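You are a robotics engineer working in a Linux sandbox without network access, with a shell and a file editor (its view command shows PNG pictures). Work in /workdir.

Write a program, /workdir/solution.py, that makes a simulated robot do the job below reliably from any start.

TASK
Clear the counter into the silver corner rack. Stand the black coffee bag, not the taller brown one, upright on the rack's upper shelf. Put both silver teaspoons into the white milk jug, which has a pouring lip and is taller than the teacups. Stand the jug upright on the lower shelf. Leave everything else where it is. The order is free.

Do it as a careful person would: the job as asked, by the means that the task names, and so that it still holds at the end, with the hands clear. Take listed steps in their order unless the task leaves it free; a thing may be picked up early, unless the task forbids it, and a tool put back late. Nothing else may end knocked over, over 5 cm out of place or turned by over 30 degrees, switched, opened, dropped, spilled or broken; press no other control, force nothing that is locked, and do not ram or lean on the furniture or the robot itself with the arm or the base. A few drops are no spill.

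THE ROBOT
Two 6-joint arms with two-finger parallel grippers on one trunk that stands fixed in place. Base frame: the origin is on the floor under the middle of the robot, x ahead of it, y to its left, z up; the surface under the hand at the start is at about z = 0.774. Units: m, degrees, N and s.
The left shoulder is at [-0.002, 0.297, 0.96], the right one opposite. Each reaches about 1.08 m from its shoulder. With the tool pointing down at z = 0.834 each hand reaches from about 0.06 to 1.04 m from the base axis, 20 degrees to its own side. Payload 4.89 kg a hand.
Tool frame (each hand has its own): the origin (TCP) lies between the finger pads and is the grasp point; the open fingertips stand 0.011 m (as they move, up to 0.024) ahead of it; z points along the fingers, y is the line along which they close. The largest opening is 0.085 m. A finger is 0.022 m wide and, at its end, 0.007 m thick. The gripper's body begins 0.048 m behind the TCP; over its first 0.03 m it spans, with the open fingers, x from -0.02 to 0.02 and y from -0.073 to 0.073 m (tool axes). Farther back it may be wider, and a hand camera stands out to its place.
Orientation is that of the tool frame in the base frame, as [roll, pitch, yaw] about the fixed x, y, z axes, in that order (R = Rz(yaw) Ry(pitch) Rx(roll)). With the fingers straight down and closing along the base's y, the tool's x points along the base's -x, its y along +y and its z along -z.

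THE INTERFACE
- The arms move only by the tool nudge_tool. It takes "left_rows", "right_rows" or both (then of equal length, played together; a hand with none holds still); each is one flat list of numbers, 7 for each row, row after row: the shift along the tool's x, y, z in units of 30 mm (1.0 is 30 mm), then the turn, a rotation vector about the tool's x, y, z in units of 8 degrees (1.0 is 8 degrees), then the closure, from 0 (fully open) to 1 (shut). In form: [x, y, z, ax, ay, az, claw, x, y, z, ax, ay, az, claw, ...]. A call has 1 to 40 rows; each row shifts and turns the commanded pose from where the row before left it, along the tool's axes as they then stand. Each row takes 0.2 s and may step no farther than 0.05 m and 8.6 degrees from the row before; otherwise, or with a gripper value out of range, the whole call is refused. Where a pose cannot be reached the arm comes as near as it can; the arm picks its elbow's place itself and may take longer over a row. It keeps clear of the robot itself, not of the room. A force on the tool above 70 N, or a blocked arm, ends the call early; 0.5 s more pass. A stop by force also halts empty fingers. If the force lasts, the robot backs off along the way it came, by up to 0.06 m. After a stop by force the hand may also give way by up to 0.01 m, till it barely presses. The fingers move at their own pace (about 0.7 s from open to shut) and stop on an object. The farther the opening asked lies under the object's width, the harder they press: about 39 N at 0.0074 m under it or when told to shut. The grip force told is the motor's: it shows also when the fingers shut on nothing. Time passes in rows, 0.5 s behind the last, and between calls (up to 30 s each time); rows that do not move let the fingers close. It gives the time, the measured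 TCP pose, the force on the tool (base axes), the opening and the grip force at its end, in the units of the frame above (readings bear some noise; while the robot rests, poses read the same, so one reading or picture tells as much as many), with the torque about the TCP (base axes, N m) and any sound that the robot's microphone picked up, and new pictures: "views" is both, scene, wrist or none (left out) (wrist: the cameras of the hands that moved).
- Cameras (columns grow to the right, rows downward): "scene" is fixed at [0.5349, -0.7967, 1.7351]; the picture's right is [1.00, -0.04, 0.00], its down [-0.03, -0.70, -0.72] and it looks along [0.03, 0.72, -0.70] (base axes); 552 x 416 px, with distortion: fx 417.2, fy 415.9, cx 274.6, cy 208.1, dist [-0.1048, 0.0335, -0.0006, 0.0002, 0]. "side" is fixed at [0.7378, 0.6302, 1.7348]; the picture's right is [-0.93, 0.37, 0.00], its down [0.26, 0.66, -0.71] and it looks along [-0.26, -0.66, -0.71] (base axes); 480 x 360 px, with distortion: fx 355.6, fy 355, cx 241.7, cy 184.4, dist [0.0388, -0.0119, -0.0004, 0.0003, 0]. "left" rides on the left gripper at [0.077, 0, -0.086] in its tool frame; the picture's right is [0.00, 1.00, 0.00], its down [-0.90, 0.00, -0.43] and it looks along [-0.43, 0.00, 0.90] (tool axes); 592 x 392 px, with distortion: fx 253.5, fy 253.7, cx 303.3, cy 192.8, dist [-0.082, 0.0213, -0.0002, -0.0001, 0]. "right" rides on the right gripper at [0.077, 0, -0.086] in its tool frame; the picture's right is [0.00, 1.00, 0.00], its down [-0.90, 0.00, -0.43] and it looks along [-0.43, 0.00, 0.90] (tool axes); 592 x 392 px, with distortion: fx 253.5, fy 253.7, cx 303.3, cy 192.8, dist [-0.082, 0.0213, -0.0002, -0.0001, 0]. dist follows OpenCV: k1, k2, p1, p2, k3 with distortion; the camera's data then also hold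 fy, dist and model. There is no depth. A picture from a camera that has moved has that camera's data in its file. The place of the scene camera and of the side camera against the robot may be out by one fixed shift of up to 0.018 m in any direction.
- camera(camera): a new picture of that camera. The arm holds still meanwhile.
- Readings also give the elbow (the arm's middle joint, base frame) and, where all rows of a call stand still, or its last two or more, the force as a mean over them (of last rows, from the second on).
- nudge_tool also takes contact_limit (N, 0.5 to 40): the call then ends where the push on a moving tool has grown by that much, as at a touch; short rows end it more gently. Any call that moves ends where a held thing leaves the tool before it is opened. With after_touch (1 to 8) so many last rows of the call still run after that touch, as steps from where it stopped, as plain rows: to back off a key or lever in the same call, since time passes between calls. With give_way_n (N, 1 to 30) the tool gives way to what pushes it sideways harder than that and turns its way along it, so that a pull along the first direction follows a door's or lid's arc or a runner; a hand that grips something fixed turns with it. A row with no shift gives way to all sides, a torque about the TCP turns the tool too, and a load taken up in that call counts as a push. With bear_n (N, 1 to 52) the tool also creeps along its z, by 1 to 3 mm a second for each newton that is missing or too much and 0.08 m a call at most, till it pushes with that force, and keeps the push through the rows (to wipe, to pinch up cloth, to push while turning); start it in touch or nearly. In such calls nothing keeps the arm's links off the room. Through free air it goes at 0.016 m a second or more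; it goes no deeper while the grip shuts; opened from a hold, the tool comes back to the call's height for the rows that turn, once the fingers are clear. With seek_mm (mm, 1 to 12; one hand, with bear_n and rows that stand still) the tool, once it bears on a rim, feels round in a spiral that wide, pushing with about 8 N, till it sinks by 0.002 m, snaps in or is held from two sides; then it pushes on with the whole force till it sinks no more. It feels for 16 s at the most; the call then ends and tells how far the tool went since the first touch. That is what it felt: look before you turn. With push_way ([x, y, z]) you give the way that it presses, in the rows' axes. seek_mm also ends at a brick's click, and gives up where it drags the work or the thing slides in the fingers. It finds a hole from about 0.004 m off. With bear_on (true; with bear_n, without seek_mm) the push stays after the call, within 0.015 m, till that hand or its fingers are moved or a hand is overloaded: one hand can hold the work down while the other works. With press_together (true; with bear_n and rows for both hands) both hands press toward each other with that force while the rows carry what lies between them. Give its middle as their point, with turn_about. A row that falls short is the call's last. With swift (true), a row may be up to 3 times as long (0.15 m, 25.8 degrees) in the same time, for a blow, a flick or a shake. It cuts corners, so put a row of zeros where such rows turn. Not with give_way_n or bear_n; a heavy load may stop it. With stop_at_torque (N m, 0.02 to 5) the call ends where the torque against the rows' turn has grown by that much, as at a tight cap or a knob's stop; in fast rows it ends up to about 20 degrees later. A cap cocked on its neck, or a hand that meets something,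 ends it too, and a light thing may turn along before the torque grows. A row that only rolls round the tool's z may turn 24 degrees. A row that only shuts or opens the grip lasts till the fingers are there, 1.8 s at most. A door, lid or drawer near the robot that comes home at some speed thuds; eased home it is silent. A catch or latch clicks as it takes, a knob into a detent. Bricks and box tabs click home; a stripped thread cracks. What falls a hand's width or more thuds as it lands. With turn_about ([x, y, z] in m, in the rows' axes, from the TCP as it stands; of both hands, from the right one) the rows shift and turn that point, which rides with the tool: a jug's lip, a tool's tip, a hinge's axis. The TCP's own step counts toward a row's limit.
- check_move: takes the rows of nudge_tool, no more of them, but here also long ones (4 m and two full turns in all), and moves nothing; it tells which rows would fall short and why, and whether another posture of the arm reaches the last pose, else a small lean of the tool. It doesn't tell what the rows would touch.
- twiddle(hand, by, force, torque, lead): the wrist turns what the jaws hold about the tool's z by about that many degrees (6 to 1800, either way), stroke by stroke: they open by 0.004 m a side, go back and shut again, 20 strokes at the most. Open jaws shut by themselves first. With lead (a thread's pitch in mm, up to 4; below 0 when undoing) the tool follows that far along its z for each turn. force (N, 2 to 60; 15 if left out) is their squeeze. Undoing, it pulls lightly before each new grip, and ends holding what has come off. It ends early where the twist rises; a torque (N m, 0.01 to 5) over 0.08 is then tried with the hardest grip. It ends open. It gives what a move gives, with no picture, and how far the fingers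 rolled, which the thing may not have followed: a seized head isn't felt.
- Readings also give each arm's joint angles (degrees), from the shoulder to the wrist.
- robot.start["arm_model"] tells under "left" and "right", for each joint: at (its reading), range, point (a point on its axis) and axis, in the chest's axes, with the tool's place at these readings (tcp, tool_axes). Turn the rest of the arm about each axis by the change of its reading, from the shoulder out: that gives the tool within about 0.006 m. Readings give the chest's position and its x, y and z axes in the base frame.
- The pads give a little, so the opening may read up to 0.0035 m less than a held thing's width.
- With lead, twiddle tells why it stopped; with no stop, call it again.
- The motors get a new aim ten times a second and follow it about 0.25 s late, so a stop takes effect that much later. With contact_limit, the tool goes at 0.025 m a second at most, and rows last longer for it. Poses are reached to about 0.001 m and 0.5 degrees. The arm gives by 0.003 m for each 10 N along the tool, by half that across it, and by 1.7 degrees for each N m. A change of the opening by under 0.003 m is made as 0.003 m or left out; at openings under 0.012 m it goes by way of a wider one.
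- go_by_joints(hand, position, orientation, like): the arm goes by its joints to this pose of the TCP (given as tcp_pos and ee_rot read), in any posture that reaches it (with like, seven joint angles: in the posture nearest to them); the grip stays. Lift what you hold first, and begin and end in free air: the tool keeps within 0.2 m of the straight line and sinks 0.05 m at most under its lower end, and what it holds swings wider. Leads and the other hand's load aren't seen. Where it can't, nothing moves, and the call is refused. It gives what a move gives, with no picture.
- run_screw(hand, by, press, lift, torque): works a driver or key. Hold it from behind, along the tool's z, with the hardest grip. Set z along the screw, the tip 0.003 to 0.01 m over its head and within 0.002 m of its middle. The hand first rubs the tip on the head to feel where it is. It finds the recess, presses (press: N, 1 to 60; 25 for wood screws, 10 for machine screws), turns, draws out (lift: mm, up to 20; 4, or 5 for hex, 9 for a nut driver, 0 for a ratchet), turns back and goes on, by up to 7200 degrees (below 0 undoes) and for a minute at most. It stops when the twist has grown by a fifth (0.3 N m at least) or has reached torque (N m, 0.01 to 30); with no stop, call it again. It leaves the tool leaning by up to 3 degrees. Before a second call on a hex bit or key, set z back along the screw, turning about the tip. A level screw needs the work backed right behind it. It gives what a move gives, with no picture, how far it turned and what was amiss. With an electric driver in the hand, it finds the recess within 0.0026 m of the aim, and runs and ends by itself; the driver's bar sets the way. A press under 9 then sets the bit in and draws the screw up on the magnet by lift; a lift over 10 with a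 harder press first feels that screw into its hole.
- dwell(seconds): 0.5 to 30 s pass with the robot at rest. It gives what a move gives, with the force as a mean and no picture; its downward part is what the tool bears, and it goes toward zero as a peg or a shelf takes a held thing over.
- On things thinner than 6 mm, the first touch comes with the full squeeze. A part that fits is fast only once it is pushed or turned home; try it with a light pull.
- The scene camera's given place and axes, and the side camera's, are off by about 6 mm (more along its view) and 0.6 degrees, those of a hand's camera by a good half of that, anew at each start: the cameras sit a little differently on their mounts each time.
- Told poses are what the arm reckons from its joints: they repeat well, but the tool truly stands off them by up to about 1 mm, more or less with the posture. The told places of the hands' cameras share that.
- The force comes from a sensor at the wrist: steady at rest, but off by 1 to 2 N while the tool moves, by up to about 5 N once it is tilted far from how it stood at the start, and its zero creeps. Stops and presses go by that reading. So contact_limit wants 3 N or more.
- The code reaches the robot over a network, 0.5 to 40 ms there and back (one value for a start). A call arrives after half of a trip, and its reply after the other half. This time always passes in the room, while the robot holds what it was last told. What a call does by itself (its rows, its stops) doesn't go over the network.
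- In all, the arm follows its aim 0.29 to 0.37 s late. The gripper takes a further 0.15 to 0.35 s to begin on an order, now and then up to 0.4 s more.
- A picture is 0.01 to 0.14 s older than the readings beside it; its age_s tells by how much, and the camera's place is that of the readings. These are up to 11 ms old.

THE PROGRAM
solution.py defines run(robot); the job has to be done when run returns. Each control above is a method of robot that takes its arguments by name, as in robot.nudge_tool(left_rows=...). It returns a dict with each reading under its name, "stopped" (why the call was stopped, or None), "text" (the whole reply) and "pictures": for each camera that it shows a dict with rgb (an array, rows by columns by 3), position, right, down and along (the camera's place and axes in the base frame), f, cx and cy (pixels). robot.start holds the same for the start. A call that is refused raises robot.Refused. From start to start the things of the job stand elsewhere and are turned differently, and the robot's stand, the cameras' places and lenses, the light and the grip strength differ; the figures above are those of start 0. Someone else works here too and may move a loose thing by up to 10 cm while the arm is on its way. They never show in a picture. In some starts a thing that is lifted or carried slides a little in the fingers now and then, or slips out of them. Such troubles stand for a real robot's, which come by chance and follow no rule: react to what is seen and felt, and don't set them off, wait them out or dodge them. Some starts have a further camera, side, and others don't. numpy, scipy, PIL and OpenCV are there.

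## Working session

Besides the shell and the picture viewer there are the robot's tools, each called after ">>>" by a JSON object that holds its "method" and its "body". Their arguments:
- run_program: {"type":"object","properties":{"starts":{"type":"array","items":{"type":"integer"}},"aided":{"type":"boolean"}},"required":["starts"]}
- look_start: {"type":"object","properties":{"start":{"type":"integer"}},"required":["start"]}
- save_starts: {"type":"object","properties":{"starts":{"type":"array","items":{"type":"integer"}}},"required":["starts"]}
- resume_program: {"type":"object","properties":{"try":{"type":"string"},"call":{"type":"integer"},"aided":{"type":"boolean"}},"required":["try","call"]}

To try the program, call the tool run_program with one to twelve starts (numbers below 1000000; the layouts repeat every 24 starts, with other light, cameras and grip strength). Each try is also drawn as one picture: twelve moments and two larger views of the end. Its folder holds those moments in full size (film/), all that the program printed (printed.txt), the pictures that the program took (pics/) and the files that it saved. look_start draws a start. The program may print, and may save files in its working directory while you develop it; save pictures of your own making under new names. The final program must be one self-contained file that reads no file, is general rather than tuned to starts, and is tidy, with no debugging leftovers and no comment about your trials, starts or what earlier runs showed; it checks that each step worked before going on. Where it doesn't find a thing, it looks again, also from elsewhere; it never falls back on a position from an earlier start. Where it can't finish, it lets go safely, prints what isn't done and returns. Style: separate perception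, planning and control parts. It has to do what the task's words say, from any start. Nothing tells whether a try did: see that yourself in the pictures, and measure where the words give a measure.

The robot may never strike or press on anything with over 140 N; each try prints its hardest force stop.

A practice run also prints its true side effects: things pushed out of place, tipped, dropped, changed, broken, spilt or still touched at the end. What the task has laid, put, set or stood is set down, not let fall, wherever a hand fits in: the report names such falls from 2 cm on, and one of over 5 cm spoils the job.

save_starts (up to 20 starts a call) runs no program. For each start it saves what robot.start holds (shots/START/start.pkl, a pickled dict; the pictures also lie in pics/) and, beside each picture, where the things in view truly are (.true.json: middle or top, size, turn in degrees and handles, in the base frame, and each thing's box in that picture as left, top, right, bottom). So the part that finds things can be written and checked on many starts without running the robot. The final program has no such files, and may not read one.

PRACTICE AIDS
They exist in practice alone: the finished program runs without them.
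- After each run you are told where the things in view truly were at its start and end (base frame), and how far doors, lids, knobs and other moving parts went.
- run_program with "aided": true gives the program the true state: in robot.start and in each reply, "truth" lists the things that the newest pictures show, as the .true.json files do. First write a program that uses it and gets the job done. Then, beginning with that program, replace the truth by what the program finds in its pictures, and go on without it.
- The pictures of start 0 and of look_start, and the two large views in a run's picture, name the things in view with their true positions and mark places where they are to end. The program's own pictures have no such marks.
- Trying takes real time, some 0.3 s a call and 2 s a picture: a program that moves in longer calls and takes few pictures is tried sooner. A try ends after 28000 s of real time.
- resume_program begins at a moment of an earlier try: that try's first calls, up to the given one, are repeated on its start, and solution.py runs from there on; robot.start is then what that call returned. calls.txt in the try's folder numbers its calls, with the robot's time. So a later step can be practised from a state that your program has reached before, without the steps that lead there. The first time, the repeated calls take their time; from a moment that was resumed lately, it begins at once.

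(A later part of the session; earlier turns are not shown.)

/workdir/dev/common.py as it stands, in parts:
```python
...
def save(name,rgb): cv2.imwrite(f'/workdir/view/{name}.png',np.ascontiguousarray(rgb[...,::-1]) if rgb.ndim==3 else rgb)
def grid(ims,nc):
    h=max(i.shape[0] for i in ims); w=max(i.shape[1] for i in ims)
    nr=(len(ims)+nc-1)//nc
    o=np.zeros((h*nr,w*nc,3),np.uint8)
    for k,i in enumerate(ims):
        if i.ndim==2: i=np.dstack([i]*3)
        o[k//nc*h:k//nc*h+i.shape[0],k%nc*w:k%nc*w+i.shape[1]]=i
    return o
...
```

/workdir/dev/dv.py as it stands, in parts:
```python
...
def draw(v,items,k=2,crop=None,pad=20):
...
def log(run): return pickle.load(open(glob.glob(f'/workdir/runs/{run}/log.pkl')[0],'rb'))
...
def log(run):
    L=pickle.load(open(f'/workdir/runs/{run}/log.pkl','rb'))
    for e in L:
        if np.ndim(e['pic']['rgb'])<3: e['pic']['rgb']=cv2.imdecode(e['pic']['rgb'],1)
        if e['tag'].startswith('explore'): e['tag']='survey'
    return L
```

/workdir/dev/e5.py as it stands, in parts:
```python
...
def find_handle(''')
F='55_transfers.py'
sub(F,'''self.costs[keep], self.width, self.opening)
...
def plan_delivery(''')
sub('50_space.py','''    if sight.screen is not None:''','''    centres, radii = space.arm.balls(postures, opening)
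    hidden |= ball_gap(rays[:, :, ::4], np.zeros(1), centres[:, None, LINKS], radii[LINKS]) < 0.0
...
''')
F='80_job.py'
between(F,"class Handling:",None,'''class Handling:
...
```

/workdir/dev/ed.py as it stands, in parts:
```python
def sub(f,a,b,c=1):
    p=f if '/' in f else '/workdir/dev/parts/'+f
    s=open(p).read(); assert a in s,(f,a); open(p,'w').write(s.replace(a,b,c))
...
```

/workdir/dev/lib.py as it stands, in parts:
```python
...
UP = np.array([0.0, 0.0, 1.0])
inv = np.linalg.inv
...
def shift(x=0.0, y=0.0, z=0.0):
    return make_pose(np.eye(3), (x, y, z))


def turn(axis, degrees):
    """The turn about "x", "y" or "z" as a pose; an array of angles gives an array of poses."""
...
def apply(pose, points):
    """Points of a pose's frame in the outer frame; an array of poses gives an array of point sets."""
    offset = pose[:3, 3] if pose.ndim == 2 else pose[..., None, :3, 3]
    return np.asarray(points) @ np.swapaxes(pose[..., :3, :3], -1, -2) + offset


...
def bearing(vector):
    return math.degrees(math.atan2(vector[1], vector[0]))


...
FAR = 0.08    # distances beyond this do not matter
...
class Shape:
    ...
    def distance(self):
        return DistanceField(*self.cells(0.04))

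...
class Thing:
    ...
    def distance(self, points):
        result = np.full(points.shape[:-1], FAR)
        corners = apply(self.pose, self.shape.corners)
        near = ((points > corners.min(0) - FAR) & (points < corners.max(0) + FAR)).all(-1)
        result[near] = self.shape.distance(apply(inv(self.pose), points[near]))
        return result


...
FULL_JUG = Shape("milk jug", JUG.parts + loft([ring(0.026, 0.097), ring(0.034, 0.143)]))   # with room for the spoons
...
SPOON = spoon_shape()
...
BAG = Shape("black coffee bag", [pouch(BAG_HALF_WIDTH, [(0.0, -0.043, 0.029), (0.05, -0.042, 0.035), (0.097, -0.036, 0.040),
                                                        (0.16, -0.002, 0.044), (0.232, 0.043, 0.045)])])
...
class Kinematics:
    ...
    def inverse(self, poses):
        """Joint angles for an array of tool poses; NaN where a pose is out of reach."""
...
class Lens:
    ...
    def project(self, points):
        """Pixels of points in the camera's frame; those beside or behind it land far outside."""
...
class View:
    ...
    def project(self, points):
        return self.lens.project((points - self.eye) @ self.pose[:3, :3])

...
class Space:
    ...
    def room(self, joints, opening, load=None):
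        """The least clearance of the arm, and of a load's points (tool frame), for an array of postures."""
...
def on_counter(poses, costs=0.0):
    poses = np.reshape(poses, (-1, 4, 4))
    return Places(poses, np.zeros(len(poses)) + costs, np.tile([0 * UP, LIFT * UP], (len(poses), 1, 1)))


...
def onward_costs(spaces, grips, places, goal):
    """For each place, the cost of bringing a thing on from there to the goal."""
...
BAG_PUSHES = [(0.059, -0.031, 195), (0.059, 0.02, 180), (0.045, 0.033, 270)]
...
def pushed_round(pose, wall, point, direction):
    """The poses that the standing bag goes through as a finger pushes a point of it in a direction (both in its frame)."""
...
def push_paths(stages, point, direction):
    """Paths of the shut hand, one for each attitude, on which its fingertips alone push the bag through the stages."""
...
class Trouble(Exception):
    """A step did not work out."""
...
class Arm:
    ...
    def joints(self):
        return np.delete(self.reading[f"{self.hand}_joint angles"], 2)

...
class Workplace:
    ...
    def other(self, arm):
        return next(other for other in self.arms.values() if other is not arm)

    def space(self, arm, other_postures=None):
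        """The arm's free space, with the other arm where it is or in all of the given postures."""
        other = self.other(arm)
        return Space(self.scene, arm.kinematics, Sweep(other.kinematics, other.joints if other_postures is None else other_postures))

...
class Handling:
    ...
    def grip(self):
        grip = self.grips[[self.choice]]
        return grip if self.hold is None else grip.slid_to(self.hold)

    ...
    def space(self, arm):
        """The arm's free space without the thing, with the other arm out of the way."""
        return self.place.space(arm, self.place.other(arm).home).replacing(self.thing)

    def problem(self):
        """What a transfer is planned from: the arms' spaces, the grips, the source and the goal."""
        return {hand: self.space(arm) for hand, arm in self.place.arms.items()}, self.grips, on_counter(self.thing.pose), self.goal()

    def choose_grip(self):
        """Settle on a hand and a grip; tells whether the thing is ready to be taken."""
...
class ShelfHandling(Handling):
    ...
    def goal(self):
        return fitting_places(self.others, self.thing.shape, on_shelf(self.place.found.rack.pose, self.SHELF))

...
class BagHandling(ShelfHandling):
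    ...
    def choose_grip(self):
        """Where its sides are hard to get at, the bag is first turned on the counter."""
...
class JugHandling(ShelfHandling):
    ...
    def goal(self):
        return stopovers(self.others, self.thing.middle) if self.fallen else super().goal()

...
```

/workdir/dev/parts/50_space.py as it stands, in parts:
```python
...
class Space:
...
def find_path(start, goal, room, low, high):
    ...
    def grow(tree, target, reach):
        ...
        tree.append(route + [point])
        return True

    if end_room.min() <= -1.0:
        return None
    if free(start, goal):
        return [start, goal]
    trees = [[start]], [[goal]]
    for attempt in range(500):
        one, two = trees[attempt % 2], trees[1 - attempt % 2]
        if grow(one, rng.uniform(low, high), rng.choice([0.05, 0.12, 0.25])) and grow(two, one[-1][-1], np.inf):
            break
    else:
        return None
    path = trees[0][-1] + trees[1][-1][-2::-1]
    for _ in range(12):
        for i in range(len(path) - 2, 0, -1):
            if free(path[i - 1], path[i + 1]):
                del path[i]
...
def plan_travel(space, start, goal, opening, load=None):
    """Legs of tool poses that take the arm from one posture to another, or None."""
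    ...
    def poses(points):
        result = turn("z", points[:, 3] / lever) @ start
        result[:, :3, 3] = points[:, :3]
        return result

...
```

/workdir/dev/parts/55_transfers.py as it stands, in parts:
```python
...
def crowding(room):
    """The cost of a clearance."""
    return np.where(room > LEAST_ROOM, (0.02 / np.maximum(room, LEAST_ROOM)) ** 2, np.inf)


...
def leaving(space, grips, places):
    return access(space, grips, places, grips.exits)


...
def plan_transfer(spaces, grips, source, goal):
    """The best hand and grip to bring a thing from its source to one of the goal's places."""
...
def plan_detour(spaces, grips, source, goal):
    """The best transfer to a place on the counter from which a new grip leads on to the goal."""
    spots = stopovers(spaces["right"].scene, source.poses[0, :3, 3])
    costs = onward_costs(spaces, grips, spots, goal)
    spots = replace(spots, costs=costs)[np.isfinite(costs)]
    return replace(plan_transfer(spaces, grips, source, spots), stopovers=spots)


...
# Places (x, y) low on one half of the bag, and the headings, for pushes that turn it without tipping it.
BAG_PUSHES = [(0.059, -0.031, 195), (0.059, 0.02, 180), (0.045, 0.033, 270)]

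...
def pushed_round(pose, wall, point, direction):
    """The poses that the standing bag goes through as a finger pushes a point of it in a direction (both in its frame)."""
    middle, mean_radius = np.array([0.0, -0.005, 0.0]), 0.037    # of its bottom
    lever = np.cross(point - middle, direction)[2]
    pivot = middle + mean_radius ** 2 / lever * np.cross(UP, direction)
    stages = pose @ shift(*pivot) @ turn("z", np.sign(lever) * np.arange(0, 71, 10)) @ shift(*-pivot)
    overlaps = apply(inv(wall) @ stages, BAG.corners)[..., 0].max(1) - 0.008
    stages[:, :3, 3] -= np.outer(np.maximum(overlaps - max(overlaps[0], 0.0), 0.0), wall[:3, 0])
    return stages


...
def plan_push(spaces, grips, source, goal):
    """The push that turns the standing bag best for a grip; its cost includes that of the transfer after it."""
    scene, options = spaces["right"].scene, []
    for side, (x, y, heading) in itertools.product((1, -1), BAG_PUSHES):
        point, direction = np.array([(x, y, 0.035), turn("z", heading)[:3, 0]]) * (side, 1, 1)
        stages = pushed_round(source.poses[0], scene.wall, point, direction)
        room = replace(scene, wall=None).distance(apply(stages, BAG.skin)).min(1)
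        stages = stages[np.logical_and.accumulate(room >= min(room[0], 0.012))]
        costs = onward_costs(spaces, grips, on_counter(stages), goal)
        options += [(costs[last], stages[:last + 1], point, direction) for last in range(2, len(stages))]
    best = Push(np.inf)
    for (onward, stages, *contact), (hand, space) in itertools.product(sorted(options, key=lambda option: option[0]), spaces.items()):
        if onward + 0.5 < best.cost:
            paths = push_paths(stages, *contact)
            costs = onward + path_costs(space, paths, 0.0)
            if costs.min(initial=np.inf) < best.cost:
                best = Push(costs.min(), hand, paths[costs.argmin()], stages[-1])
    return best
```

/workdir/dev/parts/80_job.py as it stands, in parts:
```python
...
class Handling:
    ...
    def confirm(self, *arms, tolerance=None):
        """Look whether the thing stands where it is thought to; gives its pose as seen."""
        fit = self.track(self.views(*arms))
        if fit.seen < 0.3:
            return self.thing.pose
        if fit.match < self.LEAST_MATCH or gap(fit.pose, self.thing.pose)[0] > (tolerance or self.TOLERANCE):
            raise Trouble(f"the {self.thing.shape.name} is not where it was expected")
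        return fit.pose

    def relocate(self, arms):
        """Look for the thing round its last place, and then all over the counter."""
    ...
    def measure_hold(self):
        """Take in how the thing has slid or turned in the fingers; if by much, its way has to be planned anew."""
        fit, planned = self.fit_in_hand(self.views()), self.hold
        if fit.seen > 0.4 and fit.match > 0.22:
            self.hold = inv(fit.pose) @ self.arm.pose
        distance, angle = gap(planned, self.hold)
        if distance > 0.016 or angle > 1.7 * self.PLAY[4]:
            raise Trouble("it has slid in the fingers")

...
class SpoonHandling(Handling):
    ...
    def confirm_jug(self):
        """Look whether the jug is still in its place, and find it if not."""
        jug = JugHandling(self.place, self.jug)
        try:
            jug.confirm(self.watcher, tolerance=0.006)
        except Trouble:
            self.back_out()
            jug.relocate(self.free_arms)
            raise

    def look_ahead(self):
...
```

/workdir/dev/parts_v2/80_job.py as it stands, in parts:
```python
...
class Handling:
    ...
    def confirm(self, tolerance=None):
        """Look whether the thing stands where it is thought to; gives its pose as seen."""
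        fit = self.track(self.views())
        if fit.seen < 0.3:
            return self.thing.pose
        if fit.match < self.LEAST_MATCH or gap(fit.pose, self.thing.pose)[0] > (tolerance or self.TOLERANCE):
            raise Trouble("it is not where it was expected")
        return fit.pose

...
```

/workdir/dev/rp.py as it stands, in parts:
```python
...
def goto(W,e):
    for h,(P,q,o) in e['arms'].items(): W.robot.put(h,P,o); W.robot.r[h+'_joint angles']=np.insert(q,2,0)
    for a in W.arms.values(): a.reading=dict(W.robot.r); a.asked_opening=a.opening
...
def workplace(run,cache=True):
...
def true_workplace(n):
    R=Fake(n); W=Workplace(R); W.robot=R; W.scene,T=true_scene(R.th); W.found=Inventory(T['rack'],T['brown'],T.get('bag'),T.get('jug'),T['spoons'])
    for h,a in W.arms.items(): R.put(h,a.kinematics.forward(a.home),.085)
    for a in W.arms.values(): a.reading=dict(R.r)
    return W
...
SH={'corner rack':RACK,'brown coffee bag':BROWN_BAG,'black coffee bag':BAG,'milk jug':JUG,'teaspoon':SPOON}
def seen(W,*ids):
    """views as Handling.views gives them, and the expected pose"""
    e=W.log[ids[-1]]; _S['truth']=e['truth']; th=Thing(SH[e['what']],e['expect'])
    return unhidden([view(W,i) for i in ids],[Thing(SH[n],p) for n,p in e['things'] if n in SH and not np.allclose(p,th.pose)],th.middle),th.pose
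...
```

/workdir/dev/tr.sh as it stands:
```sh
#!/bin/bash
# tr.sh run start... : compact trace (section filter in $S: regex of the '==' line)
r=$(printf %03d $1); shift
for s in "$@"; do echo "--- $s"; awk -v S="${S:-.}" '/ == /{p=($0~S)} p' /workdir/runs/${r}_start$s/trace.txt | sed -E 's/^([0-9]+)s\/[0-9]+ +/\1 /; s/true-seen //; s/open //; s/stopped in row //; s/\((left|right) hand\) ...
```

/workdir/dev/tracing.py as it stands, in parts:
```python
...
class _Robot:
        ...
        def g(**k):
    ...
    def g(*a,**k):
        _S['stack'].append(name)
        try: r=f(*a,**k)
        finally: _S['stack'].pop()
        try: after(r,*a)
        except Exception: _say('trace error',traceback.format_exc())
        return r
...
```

>>> {"method": "run_program", "body": {"starts": [1,9,21,2,8,13,3,7,20,5], "aided": true}}

```text
start 1: the program ran to its end; ended at 504 s after 204 calls; force stops 0; side effects: none; picture: runs/027_start1/film.png
truly, at the start (base frame, m): coffee bag middle [0.941, -0.308, 0.88], turned -92.0 degrees; corner rack upper shelf top [0.86, -0.013, 1.028], turned -92.0 degrees; teaspoon middle [0.357, 0.114, 0.772], turned -117.0 degrees; milk jug middle [0.589, 0.114, 0.814], turned -49.0 degrees; teaspoon middle [0.475, 0.428, 0.772], turned 65.0 degrees; corner rack lower shelf top [0.86, -0.013, 0.778], turned -92.0 degrees
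truly, at the end (base frame, m): coffee bag middle [0.868, -0.019, 1.135]; corner rack upper shelf top [0.86, -0.013, 1.028], turned -92.0 degrees; teaspoon middle [0.81, -0.041, 0.852], turned 39.0 degrees; milk jug middle [0.834, -0.045, 0.828], turned -52.0 degrees; teaspoon middle [0.816, -0.042, 0.851], turned 55.0 degrees; corner rack lower shelf top [0.86, -0.013, 0.778], turned -92.0 degrees
truly, parts that move: kitchen scale tare button slides from 0 (shut) to 2 (open) mm: -0 at the start, -0 to -0 on the way, -0 at the end
black coffee bag: neither hand can get at it
black coffee bag: it has slid in the fingers
black coffee bag: it has slid in the fingers
Done: the black coffee bag on the upper shelf.
Done: the first teaspoon in the jug.
Done: the second teaspoon in the jug.
milk jug: there is no way to it
Done: the jug on the lower shelf.

start 9: the program ran to its end; ended at 459 s after 190 calls; force stops 0; side effects: none; picture: runs/027_start9/film.png
truly, at the start (base frame, m): coffee bag middle [0.804, -0.339, 0.891], turned 93.0 degrees; corner rack upper shelf top [0.833, -0.039, 1.039], turned -92.0 degrees; teaspoon middle [0.254, -0.25, 0.783], turned -149.0 degrees; milk jug middle [0.495, -0.035, 0.825], turned 169.0 degrees; teaspoon middle [0.288, 0.085, 0.783], turned -92.0 degrees; corner rack lower shelf top [0.833, -0.039, 0.789], turned -92.0 degrees
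truly, at the end (base frame, m): coffee bag middle [0.81, -0.029, 1.153]; corner rack upper shelf top [0.833, -0.039, 1.039], turned -92.0 degrees; teaspoon middle [0.795, -0.089, 0.86], turned 99.0 degrees; milk jug middle [0.795, -0.058, 0.839], turned 88.0 degrees; teaspoon middle [0.793, -0.098, 0.863], turned 88.0 degrees; corner rack lower shelf top [0.833, -0.039, 0.789], turned -92.0 degrees
black coffee bag: it has slid in the fingers
Done: the black coffee bag on the upper shelf.
Done: the first teaspoon in the jug.
Done: the second teaspoon in the jug.
Done: the jug on the lower shelf.

start 21: the program ran to its end; ended at 539 s after 235 calls; force stops 0; side effects: none; picture: runs/027_start21/film.png
truly, at the start (base frame, m): coffee bag middle [0.872, -0.233, 0.898], turned -87.0 degrees; corner rack upper shelf top [0.867, 0.116, 1.045], turned -84.0 degrees; teaspoon middle [0.397, 0.009, 0.789], turned 175.0 degrees; milk jug middle [0.559, 0.085, 0.832], turned 133.0 degrees; teaspoon middle [0.348, 0.457, 0.789], turned 50.0 degrees; corner rack lower shelf top [0.867, 0.116, 0.795], turned -84.0 degrees
truly, at the end (base frame, m): coffee bag middle [0.894, 0.066, 1.159]; corner rack upper shelf top [0.867, 0.116, 1.045], turned -84.0 degrees; teaspoon middle [0.817, 0.083, 0.871], turned -25.0 degrees; milk jug middle [0.835, 0.094, 0.845], turned 80.0 degrees; teaspoon middle [0.834, 0.063, 0.865], turned 63.0 degrees; corner rack lower shelf top [0.867, 0.116, 0.795], turned -84.0 degrees; corner rack middle [0.847, 0.092, 0.958], turned -84.0 degrees; saucer middle [0.641, -0.069, 0.792], turned -84.0 degrees; teacup middle [0.886, 0.355, 0.813], turned -114.0 degrees; teacup middle [0.776, 0.399, 0.813], turned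 -99.0 degrees; saucer middle [0.618, -0.261, 0.792], turned -44.0 degrees; sponge middle [0.542, 0.371, 0.798], turned -9.0 degrees; coffee bag middle [0.995, -0.309, 0.921], turned -84.0 degrees
truly, parts that move: kitchen scale tare button slides from 0 (shut) to 2 (open) mm: -0 at the start, -0 to -0 on the way, -0 at the end
black coffee bag: the black coffee bag is not where it was expected
Done: the black coffee bag on the upper shelf.
Done: the first teaspoon in the jug.
teaspoon: stopped in row 10 (left hand): the held thing left the tool; the commanded pose is now the measured one
teaspoon: stopped in row 12 (left hand): the held thing left the tool; the commanded pose is now the measured one
Done: the second teaspoon in the jug.
Done: the jug on the lower shelf.

start 2: the program ran to its end; ended at 453 s after 185 calls; force stops 0; side effects: none; picture: runs/027_start2/film.png
truly, at the start (base frame, m): coffee bag middle [0.864, -0.322, 0.894], turned -80.0 degrees; corner rack upper shelf top [0.918, 0.123, 1.042], turned -92.0 degrees; teaspoon middle [0.339, 0.056, 0.785], turned 150.0 degrees; milk jug middle [0.6, 0.27, 0.828], turned -159.0 degrees; teaspoon middle [0.334, 0.278, 0.785], turned 100.0 degrees; corner rack lower shelf top [0.918, 0.123, 0.792], turned -92.0 degrees
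truly, at the end (base frame, m): coffee bag middle [0.927, 0.089, 1.155]; corner rack upper shelf top [0.918, 0.123, 1.042], turned -92.0 degrees; teaspoon middle [0.873, 0.076, 0.862], turned 68.0 degrees; milk jug middle [0.885, 0.105, 0.842], turned 73.0 degrees; teaspoon middle [0.875, 0.067, 0.865], turned 74.0 degrees; corner rack lower shelf top [0.918, 0.123, 0.792], turned -92.0 degrees
truly, parts that move: kitchen scale tare button slides from 0 (shut) to 2 (open) mm: -0 at the start, -0 to -0 on the way, -0 at the end
Done: the black coffee bag on the upper shelf.
Done: the first teaspoon in the jug.
Done: the second teaspoon in the jug.
Done: the jug on the lower shelf.

start 8: the program ran to its end; ended at 398 s after 161 calls; force stops 0; side effects: none; picture: runs/027_start8/film.png
truly, at the start (base frame, m): coffee bag middle [0.895, -0.448, 0.896], turned 95.0 degrees; corner rack upper shelf top [1.024, -0.226, 1.044], turned -129.0 degrees; teaspoon middle [0.531, 0.008, 0.787], turned -54.0 degrees; milk jug middle [0.851, 0.03, 0.83], turned 36.0 degrees; teaspoon middle [0.946, 0.483, 0.787], turned -37.0 degrees; corner rack lower shelf top [1.024, -0.226, 0.794], turned -129.0 degrees
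truly, at the end (base frame, m): coffee bag middle [1.024, -0.242, 1.157]; teaspoon middle [0.988, -0.232, 0.87], turned -176.0 degrees; milk jug middle [0.984, -0.222, 0.844], turned 24.0 degrees; teaspoon middle [0.958, -0.245, 0.869], turned 101.0 degrees; corner rack lower shelf top [1.024, -0.226, 0.794], turned -129.0 degrees
truly, parts that move: crockery cupboard door turns from 0 (shut) to 90 (open) degrees: 0 at the start, 0 to 0 on the way, 0 at the end; kitchen scale tare button slides from 0 (shut) to 2 (open) mm: -0 at the start, -0 to -0 on the way, -0 at the end
Done: the black coffee bag on the upper shelf.
Done: the first teaspoon in the jug.
Done: the second teaspoon in the jug.
Done: the jug on the lower shelf.

start 13: the program ran to its end; ended at 439 s after 184 calls; force stops 0; side effects: none; picture: runs/027_start13/film.png
truly, at the start (base frame, m): coffee bag middle [0.949, -0.295, 0.882], turned 59.0 degrees; corner rack upper shelf top [0.885, -0.047, 1.03], turned -91.0 degrees; teaspoon middle [0.311, -0.098, 0.773], turned 10.0 degrees; milk jug middle [0.569, 0.033, 0.816], turned 92.0 degrees; teaspoon middle [0.435, 0.402, 0.773], turned 131.0 degrees; corner rack lower shelf top [0.885, -0.047, 0.78], turned -91.0 degrees
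truly, at the end (base frame, m): coffee bag middle [0.866, -0.036, 1.144]; corner rack upper shelf top [0.885, -0.047, 1.03], turned -91.0 degrees; teaspoon middle [0.84, -0.101, 0.853], turned 75.0 degrees; milk jug middle [0.851, -0.065, 0.83], turned 74.0 degrees; teaspoon middle [0.843, -0.095, 0.851], turned 78.0 degrees; corner rack lower shelf top [0.885, -0.047, 0.78], turned -91.0 degrees
truly, parts that move: kitchen scale tare button slides from 0 (shut) to 2 (open) mm: -0 at the start, -0 to -0 on the way, -0 at the end
black coffee bag: it has slid in the fingers
Done: the black coffee bag on the upper shelf.
Done: the first teaspoon in the jug.
Done: the second teaspoon in the jug.
Done: the jug on the lower shelf.

start 3: the program ran to its end; ended at 338 s after 138 calls; force stops 0; side effects: none; picture: runs/027_start3/film.png
truly, at the start (base frame, m): coffee bag middle [0.821, -0.385, 0.888], turned 131.0 degrees; corner rack upper shelf top [0.89, -0.121, 1.036], turned -94.0 degrees; teaspoon middle [0.434, -0.046, 0.779], turned 151.0 degrees; milk jug middle [0.639, -0.021, 0.822], turned -94.0 degrees; teaspoon middle [0.405, 0.069, 0.779], turned 14.0 degrees; corner rack lower shelf top [0.89, -0.121, 0.786], turned -94.0 degrees
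truly, at the end (base frame, m): coffee bag middle [0.881, -0.154, 1.15]; corner rack upper shelf top [0.89, -0.121, 1.036], turned -94.0 degrees; teaspoon middle [0.863, -0.14, 0.858], turned 159.0 degrees; milk jug middle [0.868, -0.129, 0.836], turned 25.0 degrees; teaspoon middle [0.869, -0.136, 0.86], turned -179.0 degrees; corner rack lower shelf top [0.89, -0.121, 0.786], turned -94.0 degrees
Done: the black coffee bag on the upper shelf.
Done: the first teaspoon in the jug.
Done: the second teaspoon in the jug.
Done: the jug on the lower shelf.

start 7: the program ran to its end; ended at 338 s after 148 calls; force stops 0; side effects: none; picture: runs/027_start7/film.png
truly, at the start (base frame, m): coffee bag middle [0.822, -0.268, 0.896], turned 163.0 degrees; corner rack upper shelf top [0.85, -0.021, 1.043], turned -92.0 degrees; teaspoon middle [0.384, -0.17, 0.787], turned -98.0 degrees; milk jug middle [0.571, 0.023, 0.83], turned 59.0 degrees; teaspoon middle [0.361, 0.075, 0.787], turned -127.0 degrees; corner rack lower shelf top [0.85, -0.021, 0.793], turned -92.0 degrees
truly, at the end (base frame, m): coffee bag middle [0.861, -0.053, 1.157]; corner rack upper shelf top [0.85, -0.021, 1.043], turned -92.0 degrees; teaspoon middle [0.804, -0.066, 0.863], turned 38.0 degrees; milk jug middle [0.821, -0.04, 0.843], turned 62.0 degrees; teaspoon middle [0.802, -0.078, 0.869], turned 90.0 degrees; corner rack lower shelf top [0.85, -0.021, 0.793], turned -92.0 degrees
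black coffee bag: it has slid in the fingers
Done: the black coffee bag on the upper shelf.
Done: the first teaspoon in the jug.
Done: the second teaspoon in the jug.
Done: the jug on the lower shelf.

start 20: the program ran to its end; ended at 420 s after 186 calls; force stops 0; side effects: none; picture: runs/027_start20/film.png
truly, at the start (base frame, m): coffee bag middle [0.832, -0.69, 0.898], turned 114.0 degrees; corner rack upper shelf top [1.044, -0.474, 1.046], turned -141.0 degrees; teaspoon middle [0.849, -0.089, 0.789], turned -26.0 degrees; milk jug middle [0.831, -0.232, 0.832], turned -64.0 degrees; teaspoon middle [0.994, 0.257, 0.789], turned -169.0 degrees; corner rack lower shelf top [1.044, -0.474, 0.796], turned -141.0 degrees
truly, at the end (base frame, m): coffee bag middle [1.019, -0.523, 1.16]; corner rack upper shelf top [1.044, -0.474, 1.046], turned -141.0 degrees; teaspoon middle [0.999, -0.462, 0.868], turned -162.0 degrees; milk jug middle [1.004, -0.478, 0.846], turned -33.0 degrees; teaspoon middle [1.005, -0.466, 0.87], turned -174.0 degrees; corner rack lower shelf top [1.044, -0.474, 0.796], turned -141.0 degrees
truly, parts that move: kitchen scale tare button slides from 0 (shut) to 2 (open) mm: -0 at the start, -0 to -0 on the way, -0 at the end
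black coffee bag: it has slid in the fingers
black coffee bag: it has slid in the fingers
Done: the black coffee bag on the upper shelf.
Done: the first teaspoon in the jug.
Done: the second teaspoon in the jug.
Done: the jug on the lower shelf.

start 5: the program ran to its end; ended at 407 s after 170 calls; force stops 0; side effects: none; picture: runs/027_start5/film.png
truly, at the start (base frame, m): coffee bag middle [0.819, -0.393, 0.889], turned -64.0 degrees; corner rack upper shelf top [0.899, -0.107, 1.037], turned -95.0 degrees; teaspoon middle [0.37, -0.098, 0.781], turned 60.0 degrees; milk jug middle [0.517, -0.043, 0.823], turned -159.0 degrees; teaspoon middle [0.488, 0.248, 0.781], turned 178.0 degrees; corner rack lower shelf top [0.899, -0.107, 0.787], turned -95.0 degrees
truly, at the end (base frame, m): coffee bag middle [0.899, -0.102, 1.151]; corner rack upper shelf top [0.899, -0.107, 1.037], turned -95.0 degrees; teaspoon middle [0.872, -0.132, 0.861], turned 149.0 degrees; milk jug middle [0.874, -0.132, 0.837], turned -34.0 degrees; teaspoon middle [0.87, -0.125, 0.859], turned 162.0 degrees; corner rack lower shelf top [0.899, -0.107, 0.787], turned -95.0 degrees
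truly, parts that move: kitchen scale tare button slides from 0 (shut) to 2 (open) mm: -0 at the start, -0 to -0 on the way, -0 at the end
black coffee bag: it has slid in the fingers
Done: the black coffee bag on the upper shelf.
Done: the first teaspoon in the jug.
Done: the second teaspoon in the jug.
Done: the jug on the lower shelf.
```

```bash
cd /workdir/dev && S=bag W=110 X=' bag 0\.[3-9].* moved [0-9] |plan |delivery' ./tr.sh 27 1 20 21
```

```text
--- 1
37 == black coffee bag
37 push None inf None
37 TROUBLE neither hand can get at it in 
79 #14 find_bags ['0.67/2.7 [0.941 -0.311 0.765] -91', '0.34/2.6 [1.027 -0.312 0.765] 88']
79 push right 10.7 (([0.942, -0.31 ]), -91, array([0.924, -0.281]), -151)
138 #19 find_bags ['0.42/3.0 [0.922 -0.285 0.765] -149']
138 push None inf None
175 #24 bag 0.41/0.7 moved 13 [-15 32 -16] yaw 16 top 0.221
178 grip 5.3 46 Fz 1.5
187 grip 3.8 46 Fz -5.8
195 grip 3.6 46 Fz -4.5
195 #25 held 0.41/0.8 [12 -1 -1 -1 14 -2] [-20 21 -11.] yaw 104 tilt None/14 top 0.206
195 TROUBLE it has slid in the fingers in look_ahead
196 grip 4.2 46 Fz -4.3
199 grip 3.6 46 Fz -3.8
202 grip 3.4 46 Fz -4.7
202 #26 held 0.35/0.9 [3 -0 23 -1 18 -0] [8 16 -9.] yaw 6 tilt None/4 top 0.227
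202 TROUBLE it has slid in the fingers in look_ahead
203 grip 4.0 46 Fz -4.8
206 grip 3.4 46 Fz -5.0
209 grip 3.8 46 Fz -5.4
209 #27 held 0.38/0.9 [5 -0 13 -1 8 -0] [-5 18 -16.] yaw 5 tilt None/10 top 0.224
219 stop 18 touch[-1.0, 0.3, -2.6] 0.0456
220 grip 3.7 46 Fz -2.5
220 down dz -2.3 0.0456
--- 20
39 == black coffee bag
94 grip 6.7 47 Fz 0.7
113 stop 3 the held thing left the tool [3.2, -0.5, -2.0] 0.0257
117 grip 3.0 20 Fz -1.8
128 grip 2.2 15 Fz -5.1
128 #17 held 0.40/0.8 [-26 2 29 -0 -54 0] [-7 5 -19.] yaw 8 tilt None/54 top 0.181
128 TROUBLE it has slid in the fingers in look_ahead
129 grip 1.8 15 Fz -5.0
132 grip 2.3 15 Fz -4.9
138 grip 1.9 14 Fz -7.1
138 #18 held 0.65/0.9 [-59 7 10 -3 -59 -3] [-1 7 2.] yaw -5 tilt None/6 top 0.238
138 TROUBLE it has slid in the fingers in look_ahead
139 grip 1.4 14 Fz -6.9
140 grip 2.2 14 Fz -7.0
144 grip 2.4 14 Fz -8.3
144 #19 held 0.65/0.9 [-57 8 8 -2 -61 -2] [-1 8 1.] yaw -7 tilt None/2 top 0.235
153 stop 18 touch[3.8, 0.8, -5.2] 0.0145
154 grip 1.8 14 Fz -5.1
154 down dz -3.6 0.0145
161 #20 bag 0.60/0.9 moved 10 [-7 18 -2] yaw 1 top 0.227
--- 21
39 == black coffee bag
39 push right 3.2 (([0.874, -0.233]), -87, array([0.872, -0.223]), -107)
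109 #16 find_bags ['0.46/2.7 [0.874 -0.226 0.783] -104']
140 grip 5.7 47 Fz 3.1
148 grip 4.5 46 Fz -1.4
156 grip 3.6 46 Fz -1.1
156 #22 held 0.74/0.9 [-4 1 13 -1 -10 -0] [-1 12 2.] yaw 10 tilt None/10 top 0.240
166 stop 20 touch[-0.1, -0.8, 0.5] 0.0464
167 grip 4.4 46 Fz 0.4
167 down dz -4.5 0.0464
174 #23 bag 0.13/0.8 moved 12 [38 29 -3] yaw -2 top 0.229
174 TROUBLE the black coffee bag is not where it was expected in inspect
187 #26 find_bags ['0.55/2.9 [0.879 0.072 1.046] -112', '0.32/3.0 [0.959 0.049 1.046] 77']
```

```bash
cd /workdir/dev && for s in 9 2 8 13 3 7 5; do echo -n "$s: "; S=bag ./tr.sh 27 $s | grep -E "grip|held|down" | sed -E 's/^[0-9]+ (#[0-9]+ )?//; s/ Fz.*//; s/grip //; s/ yaw.*top/ top/' | tr '\n' ';'; echo; done
```

```text
9: 6.0 44;4.7 44;5.2 43;held 0.81/0.8 [-4 2 12 -3 -12 0] [1 13 1.] top 0.239;4.9 43;4.3 43;4.8 43;held 0.78/0.8 [-4 1 11 -4 -14 1] [1 12 0.] top 0.233;3.8 43;down dz -2.1 0.0432;
2: 6.5 37;5.4 37;5.2 37;held 0.77/0.8 [1 -0 12 1 5 2] [-0 14 1.] top 0.235;5.6 37;down dz -3.1 0.0367;
8: 6.0 44;4.5 43;4.1 43;held 0.83/0.9 [4 -1 13 -3 7 -4] [1 10 4.] top 0.239;4.8 43;down dz -5.5 0.0432;
13: 6.1 47;4.5 46;4.2 46;held 0.74/0.7 [-5 0 12 -0 -11 -2] [2 11 1.] top 0.238;3.8 46;3.7 46;3.5 46;held 0.83/0.7 [-4 1 11 -3 -11 -2] [2 12 0.] top 0.231;4.0 46;down dz -4.5 0.0464;
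3: 6.2 47;4.6 47;5.0 47;held 0.69/0.7 [-6 2 11 0 -3 -0] [-4 13 2.] top 0.235;4.7 47;down dz -6.8 0.0473;
7: 6.9 40;6.5 40;4.8 39;held 0.79/0.9 [4 -3 12 -0 11 -0] [0 12 3.] top 0.239;5.1 39;4.3 39;5.0 39;held 0.78/0.9 [4 -3 11 -0 11 1] [0 11 2.] top 0.233;4.9 39;down dz -5.1 0.0394;
5: 5.3 47;3.0 46;3.0 46;held 0.69/0.8 [2 -1 21 0 -12 -1] [-7 15 1.] top 0.237;2.8 46;4.6 41;4.6 41;held 0.79/0.8 [-5 -1 18 1 -17 -1] [-2 15 3.] top 0.236;3.9 41;down dz -6.4 0.0408;
```

```bash
cd /workdir/dev && export OMP_NUM_THREADS=1 && cat > t48.py <<'E'
from rp import *
ims=[]
for run,ids in(('027_start1',(15,17,19,24,25,28)),('027_start20',(17,20))):
    W=workplace(run)
    for i in ids:
        V,P=seen(W,i); v=V[0]; im=draw(v,[(BAG,P,(0,255,0))],1,230,25); d=np.diff(v.project(np.array([P[:3,3],P[:3,3]+.1*UP])),axis=0)[0]
        ims.append(cv2.warpAffine(im,cv2.getRotationMatrix2D((115,115),bearing(d)+90,1),(230,230)))
save('a',grid(ims,4))
E
python t48.py
```

```text
(no output)
```

View /workdir/view/a.png

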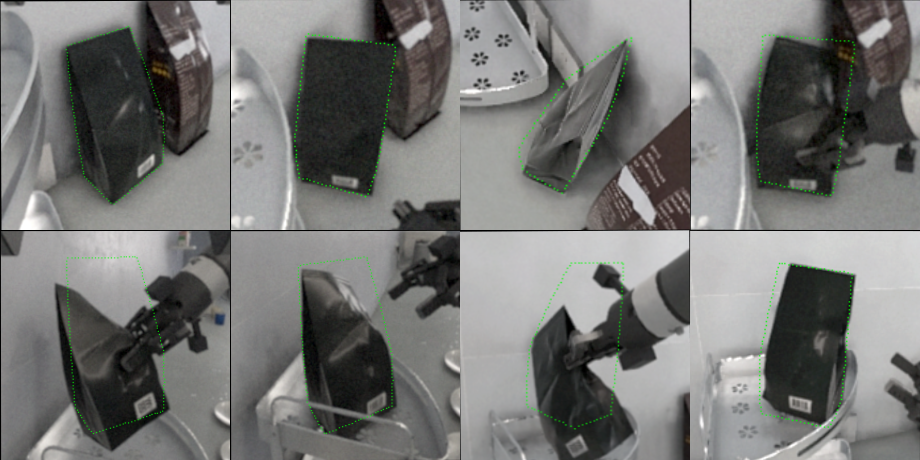

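```bash
cd /workdir/dev && export OMP_NUM_THREADS=1 && S=bag ./tr.sh 27 1 | grep "plan "; cat > t42.py <<'E'
from rp import *
np.set_printoptions(precision=0,suppress=True,linewidth=200)
W=workplace('027_start1')
for pose in (W.found.bag.pose.copy(),W.log[20]['expect']):
  W.found.bag.pose=pose; h=BagHandling(W,W.found.bag); spaces,G,src,goal=h.problem(); scene=spaces['right'].scene; sp=spaces['right']
  B=inv(pose)@W.found.brown_bag.pose; print('brown',B[:2,3]*1e3,round(bearing(B[:3,0])),'wall',(inv(W.found.rack.pose)@scene.wall)[0,3].round(3))
  for side, (x, y, heading) in itertools.product((1, -1), BAG_PUSHES):
    point, direction = np.array([(x, y, 0.035), turn("z", heading)[:3, 0]]) * (side, 1, 1)
    stages = pushed_round(pose,scene.wall,point, direction); skins = apply(stages, BAG.skin)
    paths = push_paths(stages,point, direction); r=np.minimum.accumulate(sp.room(sp.arm.inverse(paths),0.),1).max(0)[[3,4,6,8,11]]
    if r[0]>-.01: print(point[:2]*1e3,'room',replace(scene, wall=None).distance(skins).min(1)*1e3,'gain',onward_costs(spaces, G, on_counter(stages), goal),'hand',r*1e3)
E
python t42.py | sed -E 's/\. / /g; s/ +/ /g'
```

```text
37 plan None inf 
79 plan None inf 
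138 plan right 16.6 [-0.78 0.08 -0.61]
brown [144 -10.] 0 wall 0.142
[ 59 -31.] room [32 30 30 32 28 21 11 5.] gain [inf inf inf inf inf inf 4 2.] hand [12 12 12 12 12.]
[-59 -31.] room [32 20 10 2 0 -2 -2 0.] gain [inf inf inf inf inf 2 2 2.] hand [41 41 41 41 41.]
brown [ 88 143.] 54 wall 0.142
[ 59 -31.] room [21 11 10 16 20 27 32 33.] gain [22 4 2 2 1 1 1 2.] hand [49 49 49 49 34.]
[59 20.] room [ 21 21 14 5 0 -10 -5 0.] gain [22 inf inf inf inf inf inf inf] hand [ 19 17 -7 -24 -28.]
[45 33.] room [21 16 11 15 15 20 22 16.] gain [22 3 2 2 1 1 1 2.] hand [15 15 15 15 15.]
[-59 -31.] room [21 32 35 35 35 35 32 22.] gain [22 inf inf inf inf inf inf inf] hand [-6 -6 -6 -6 -6.]
```

```bash
cd /workdir/dev && export OMP_NUM_THREADS=1 && python - <<'E'
from ed import *
F='55_transfers.py'
sub(F,"""        room = replace(scene, wall=None).distance(apply(stages, BAG.skin)).min(1)
        stages = stages[np.logical_and.accumulate(room >= min(room[0], 0.012))]
        costs = onward_costs(spaces, grips, on_counter(stages), goal)
        options += [(costs[last], stages[:last + 1], point, direction) for last in range(2, len(stages))]
""","""        room = replace(scene, wall=None).distance(apply(stages, BAG.skin)).min(1)
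        room = np.minimum.accumulate(np.where(room < room[0], room, FAR))
        costs = crowding(2 * room) + onward_costs(spaces, grips, on_counter(stages), goal)
        options += [(costs[last], stages[:last + 1], point, direction) for last in range(2, len(stages))]
""")
sub(F,"BAG_PUSHES = [(0.059, -0.031, 195), ","BAG_PUSHES = [(0.059, -0.028, 195), (0.059, -0.035, 190), ")
sub('80_job.py',"angle > 1.7 * self.PLAY[4]","angle > 2.2 * self.PLAY[4]")
sub('80_job.py','''raise Trouble(f"the {self.thing.shape.name} is not where it was expected")''','''raise Trouble("it is not where it was expected")''')
sub('80_job.py','''            jug.relocate(self.free_arms)
            raise
''','''            jug.relocate(self.free_arms)
            raise Trouble("the jug has moved") from None
''')
E
./build.sh tracing.py; for s in 1 9 21 2 8 13 5; do echo -n "$s: "; S=bag ./tr.sh 27 $s | grep -E "push r|find_bags" -A4 | grep -E "push r|find_bags| bag 0" | sed -E 's/^[0-9]+ (#[0-9]+ )?//; s/\(\(\[[^]]*\]\)//; s/array\([^)]*\)//; s/\[[0-9. -]{15,}\]//g; s/, .0\.3.*//' | awk '/find_bags/{n=0;print;next} /push/{print;n=9;next} n++<1' | tr '\n' ';'; echo; done; S='teaspoon|jug' ./tr.sh 27 1 9 21 2 8 13 3 7 20 5 | grep -E "^---|down|handle|TROUBLE|NO POST|SOUND" | sed -E 's/^[0-9]+ (#[0-9]+ )?//; s/down dz //; s/ yaw.*//; s/ \[[-0-9. ]*\]//; s/handle /h/; s/TROUBLE (.{22}).*/T:\1/; s/0\.0+//' | tr '\n' ';' | sed 's/---/\n/g'
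```

```text
1: find_bags ['0.67/2.7  -91';bag 0.68/2.7 moved 1 [-2 -1 -1] yaw -1;push right 10.7 , -91, , -151);find_bags ['0.42/3.0  -149'];bag 0.50/3.0 moved 2 [0 15 -2] yaw -2 top 0.231;
9: push right 1.1 , 93, , 33);find_bags ['0.49/2.8  68'];bag 0.52/2.8 moved 1 [-1 9 -3] yaw -8 top 0.227;
21: push right 3.2 , -87, , -107);find_bags ['0.46/2.7  -104'];bag 0.54/2.7 moved 1 [-0 14 -3] yaw 1 top 0.226;find_bags ['0.55/2.9  -112';bag 0.69/2.8 moved 3 [0 14 -3] yaw 3 top 0.228;
2: push right 1.6 , -78, , -128);find_bags ['0.51/3.0  -120'];bag 0.62/3.0 moved 2 [-0 15 -2] yaw -0 top 0.228;
8: push right 1.5 , 95, , 135);find_bags ['0.46/2.4  110'];bag 0.51/2.4 moved 2 [3 9 -1] yaw 5 top 0.229;
13: push right 3.6 , 59, , 39);find_bags ['0.48/2.6  52';bag 0.52/2.7 moved 1 [1 14 -5] yaw -2 top 0.225;
5: 

 1;0.6 75;h0.57/2.0;-0.8 6;9.0 75;h0.61/2.0;T:there is no way to it ;1.2 692;
 9;2.0 76;- 0.0076;h0.40/2.0;1.3 76;h0.42/2.0;1.1 672;
 21;1.6 76;h0.57/2.0;T:10 the held thing left;-1.6 64;T:12 the held thing left;3.0 8;h0.37/2.0;1.3 676;T:the right arm finds no;
 2;0.7 76;h0.56/2.0;-0.6 76;h0.49/2.0;0.6 645;0.2 693;
 8;2.8 72;h0.63/2.0;11.7 76;h0.53/2.0;0.5 68;
 13;0.9 74;-0.8 7;h0.68/2.0;1.2 74;h0.43/2.0;-1.4 679;
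 3;0.1 76;h0.67/2.0;4.1 76;h0.57/2.0;2.0 675;
 7;0.5 74;h0.64/2.0;1.1 74;h0.49/1.9;1.2 679;
 20;-3.5 68;1.2 77;h0.61/2.0;4.0 77;h0.60/2.0;-1.3 683;
 5;0.6 75;0.1 75;h0.57/2.0;3.7 75;h0.53/2.0;3.0 675;
```

```bash
cd /workdir/dev && export OMP_NUM_THREADS=1 && cat > t49.py <<'E'
from rp import *
bad=[];tot=0;t0=time.time();ln=0
for n in range(0,24):
    W=true_workplace(n); W.scene.things=[t for t in W.scene.things if t.shape is not SPOON]; W.found.bag.pose=W.found.rack.pose@shift(z=.2635)
    h=JugHandling(W,W.found.jug); sp,G,src,goal=h.problem(); t=plan_transfer(sp,G,src,goal); P0=h.thing.pose
    if not t.hand: t=plan_detour(sp,G,src,goal); goal=t.stopovers
    a=W.arms[t.hand]; g=G[[t.grip]]; k=leaving(sp[t.hand],g,goal)[:,0].argmin()
    for name,P in(('in',P0),('out',goal.poses[k])):
        h.thing.pose=P; q=a.kinematics.inverse(P@g.entries[0,0]); S=W.space(a); tot+=1; legs=plan_travel(S,q,a.home,.085)
        if not legs: bad.append((n,name,S.room(q[None],.085).round(3).item()))
        else: ln+=sum(map(len,legs))
print(tot,bad,round(time.time()-t0),ln)
E
python t49.py; python - <<'E'
from ed import *
sub('50_space.py',"""        if grow(one, rng.uniform(low, high), rng.choice([0.05, 0.12, 0.25])) and""","""        target = rng.uniform(low, high) if attempt % 4 < 2 else rng.normal(one[rng.integers(len(one))][-1], 0.05)
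        if grow(one, np.clip(target, low, high), rng.choice([0.05, 0.12, 0.25])) and""")
sub('50_space.py',"range(500)","range(1200)")
F='55_transfers.py'
sub(F,"np.array([0.0, -0.005, 0.0]), 0.037    # of its bottom","np.array([0.0, 0.008, 0.0]), 0.037    # of the weight on its bottom")
sub(F,"(0.059, 0.02, 180)","(0.059, 0.025, 180)")
E
./build.sh tracing.py; python t49.py
```

```text
48 [] 69 6602
48 [] 69 6680
```

```bash
cd /workdir/dev && export OMP_NUM_THREADS=1 && S=jug W=90 ./tr.sh 27 1 | head -6; cat > t50.py <<'E'
from rp import *
def state(W,i):
    e=W.log[i]; goto(W,e); W.scene.things=[Thing(FULL_JUG if n=='milk jug' else SH[n],p) for n,p in e['things'] if n in SH and n!='teaspoon']; W.found.jug=[t for t in W.scene.things if t.shape is FULL_JUG][0]
W=workplace('027_start21'); state(W,-1); a=W.arms['right']; l=W.arms['left']
print(a.joints,a.kinematics.limits.T, W.space(a).room(a.joints[None],.085),bool(plan_travel(W.space(a,l.home),a.joints,a.home,.085)))
W=workplace('027_start1'); i=[i for i,e in enumerate(W.log) if e['what']=='teaspoon'][-1]; state(W,i); h=JugHandling(W,W.found.jug); h.choose_grip(); a=h.arm; S=W.space(a,W.other(a).home)
q=a.kinematics.inverse(h.thing.pose@h.grip.entries[0,0]); print(a.hand,a.joints,q.round(),S.room(np.array([a.joints,q]),.085),[bool(plan_travel(S,*e,.085)) for e in((a.joints,q),(a.joints,a.home),(a.home,q))])
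E
python t50.py
```

```text
--- 1
410 == milk jug
410 plan left 9.0 [0.61 0.61 -0.5 ]
419 TROUBLE there is no way to it in take
433 #59 find_jugs ['0.50/3.0 [0.576 0.128 0.765] -52']
433 plan left 9.7 [0.61 0.61 -0.5 ]
[ 16.4  62.3  73.2 196.4  59.  -15.6] [[-166.  -91.   12.   25.   18. -171.]
 [ 166.  108.  160.  269.  143.  171.]] [0.0001] True
left [  -5.1   37.8   74.    68.8   56.5 -149.2] [ 26.  36. 141. 236. 107.  10.] [0.0649 0.0228] [True, True, True]
```

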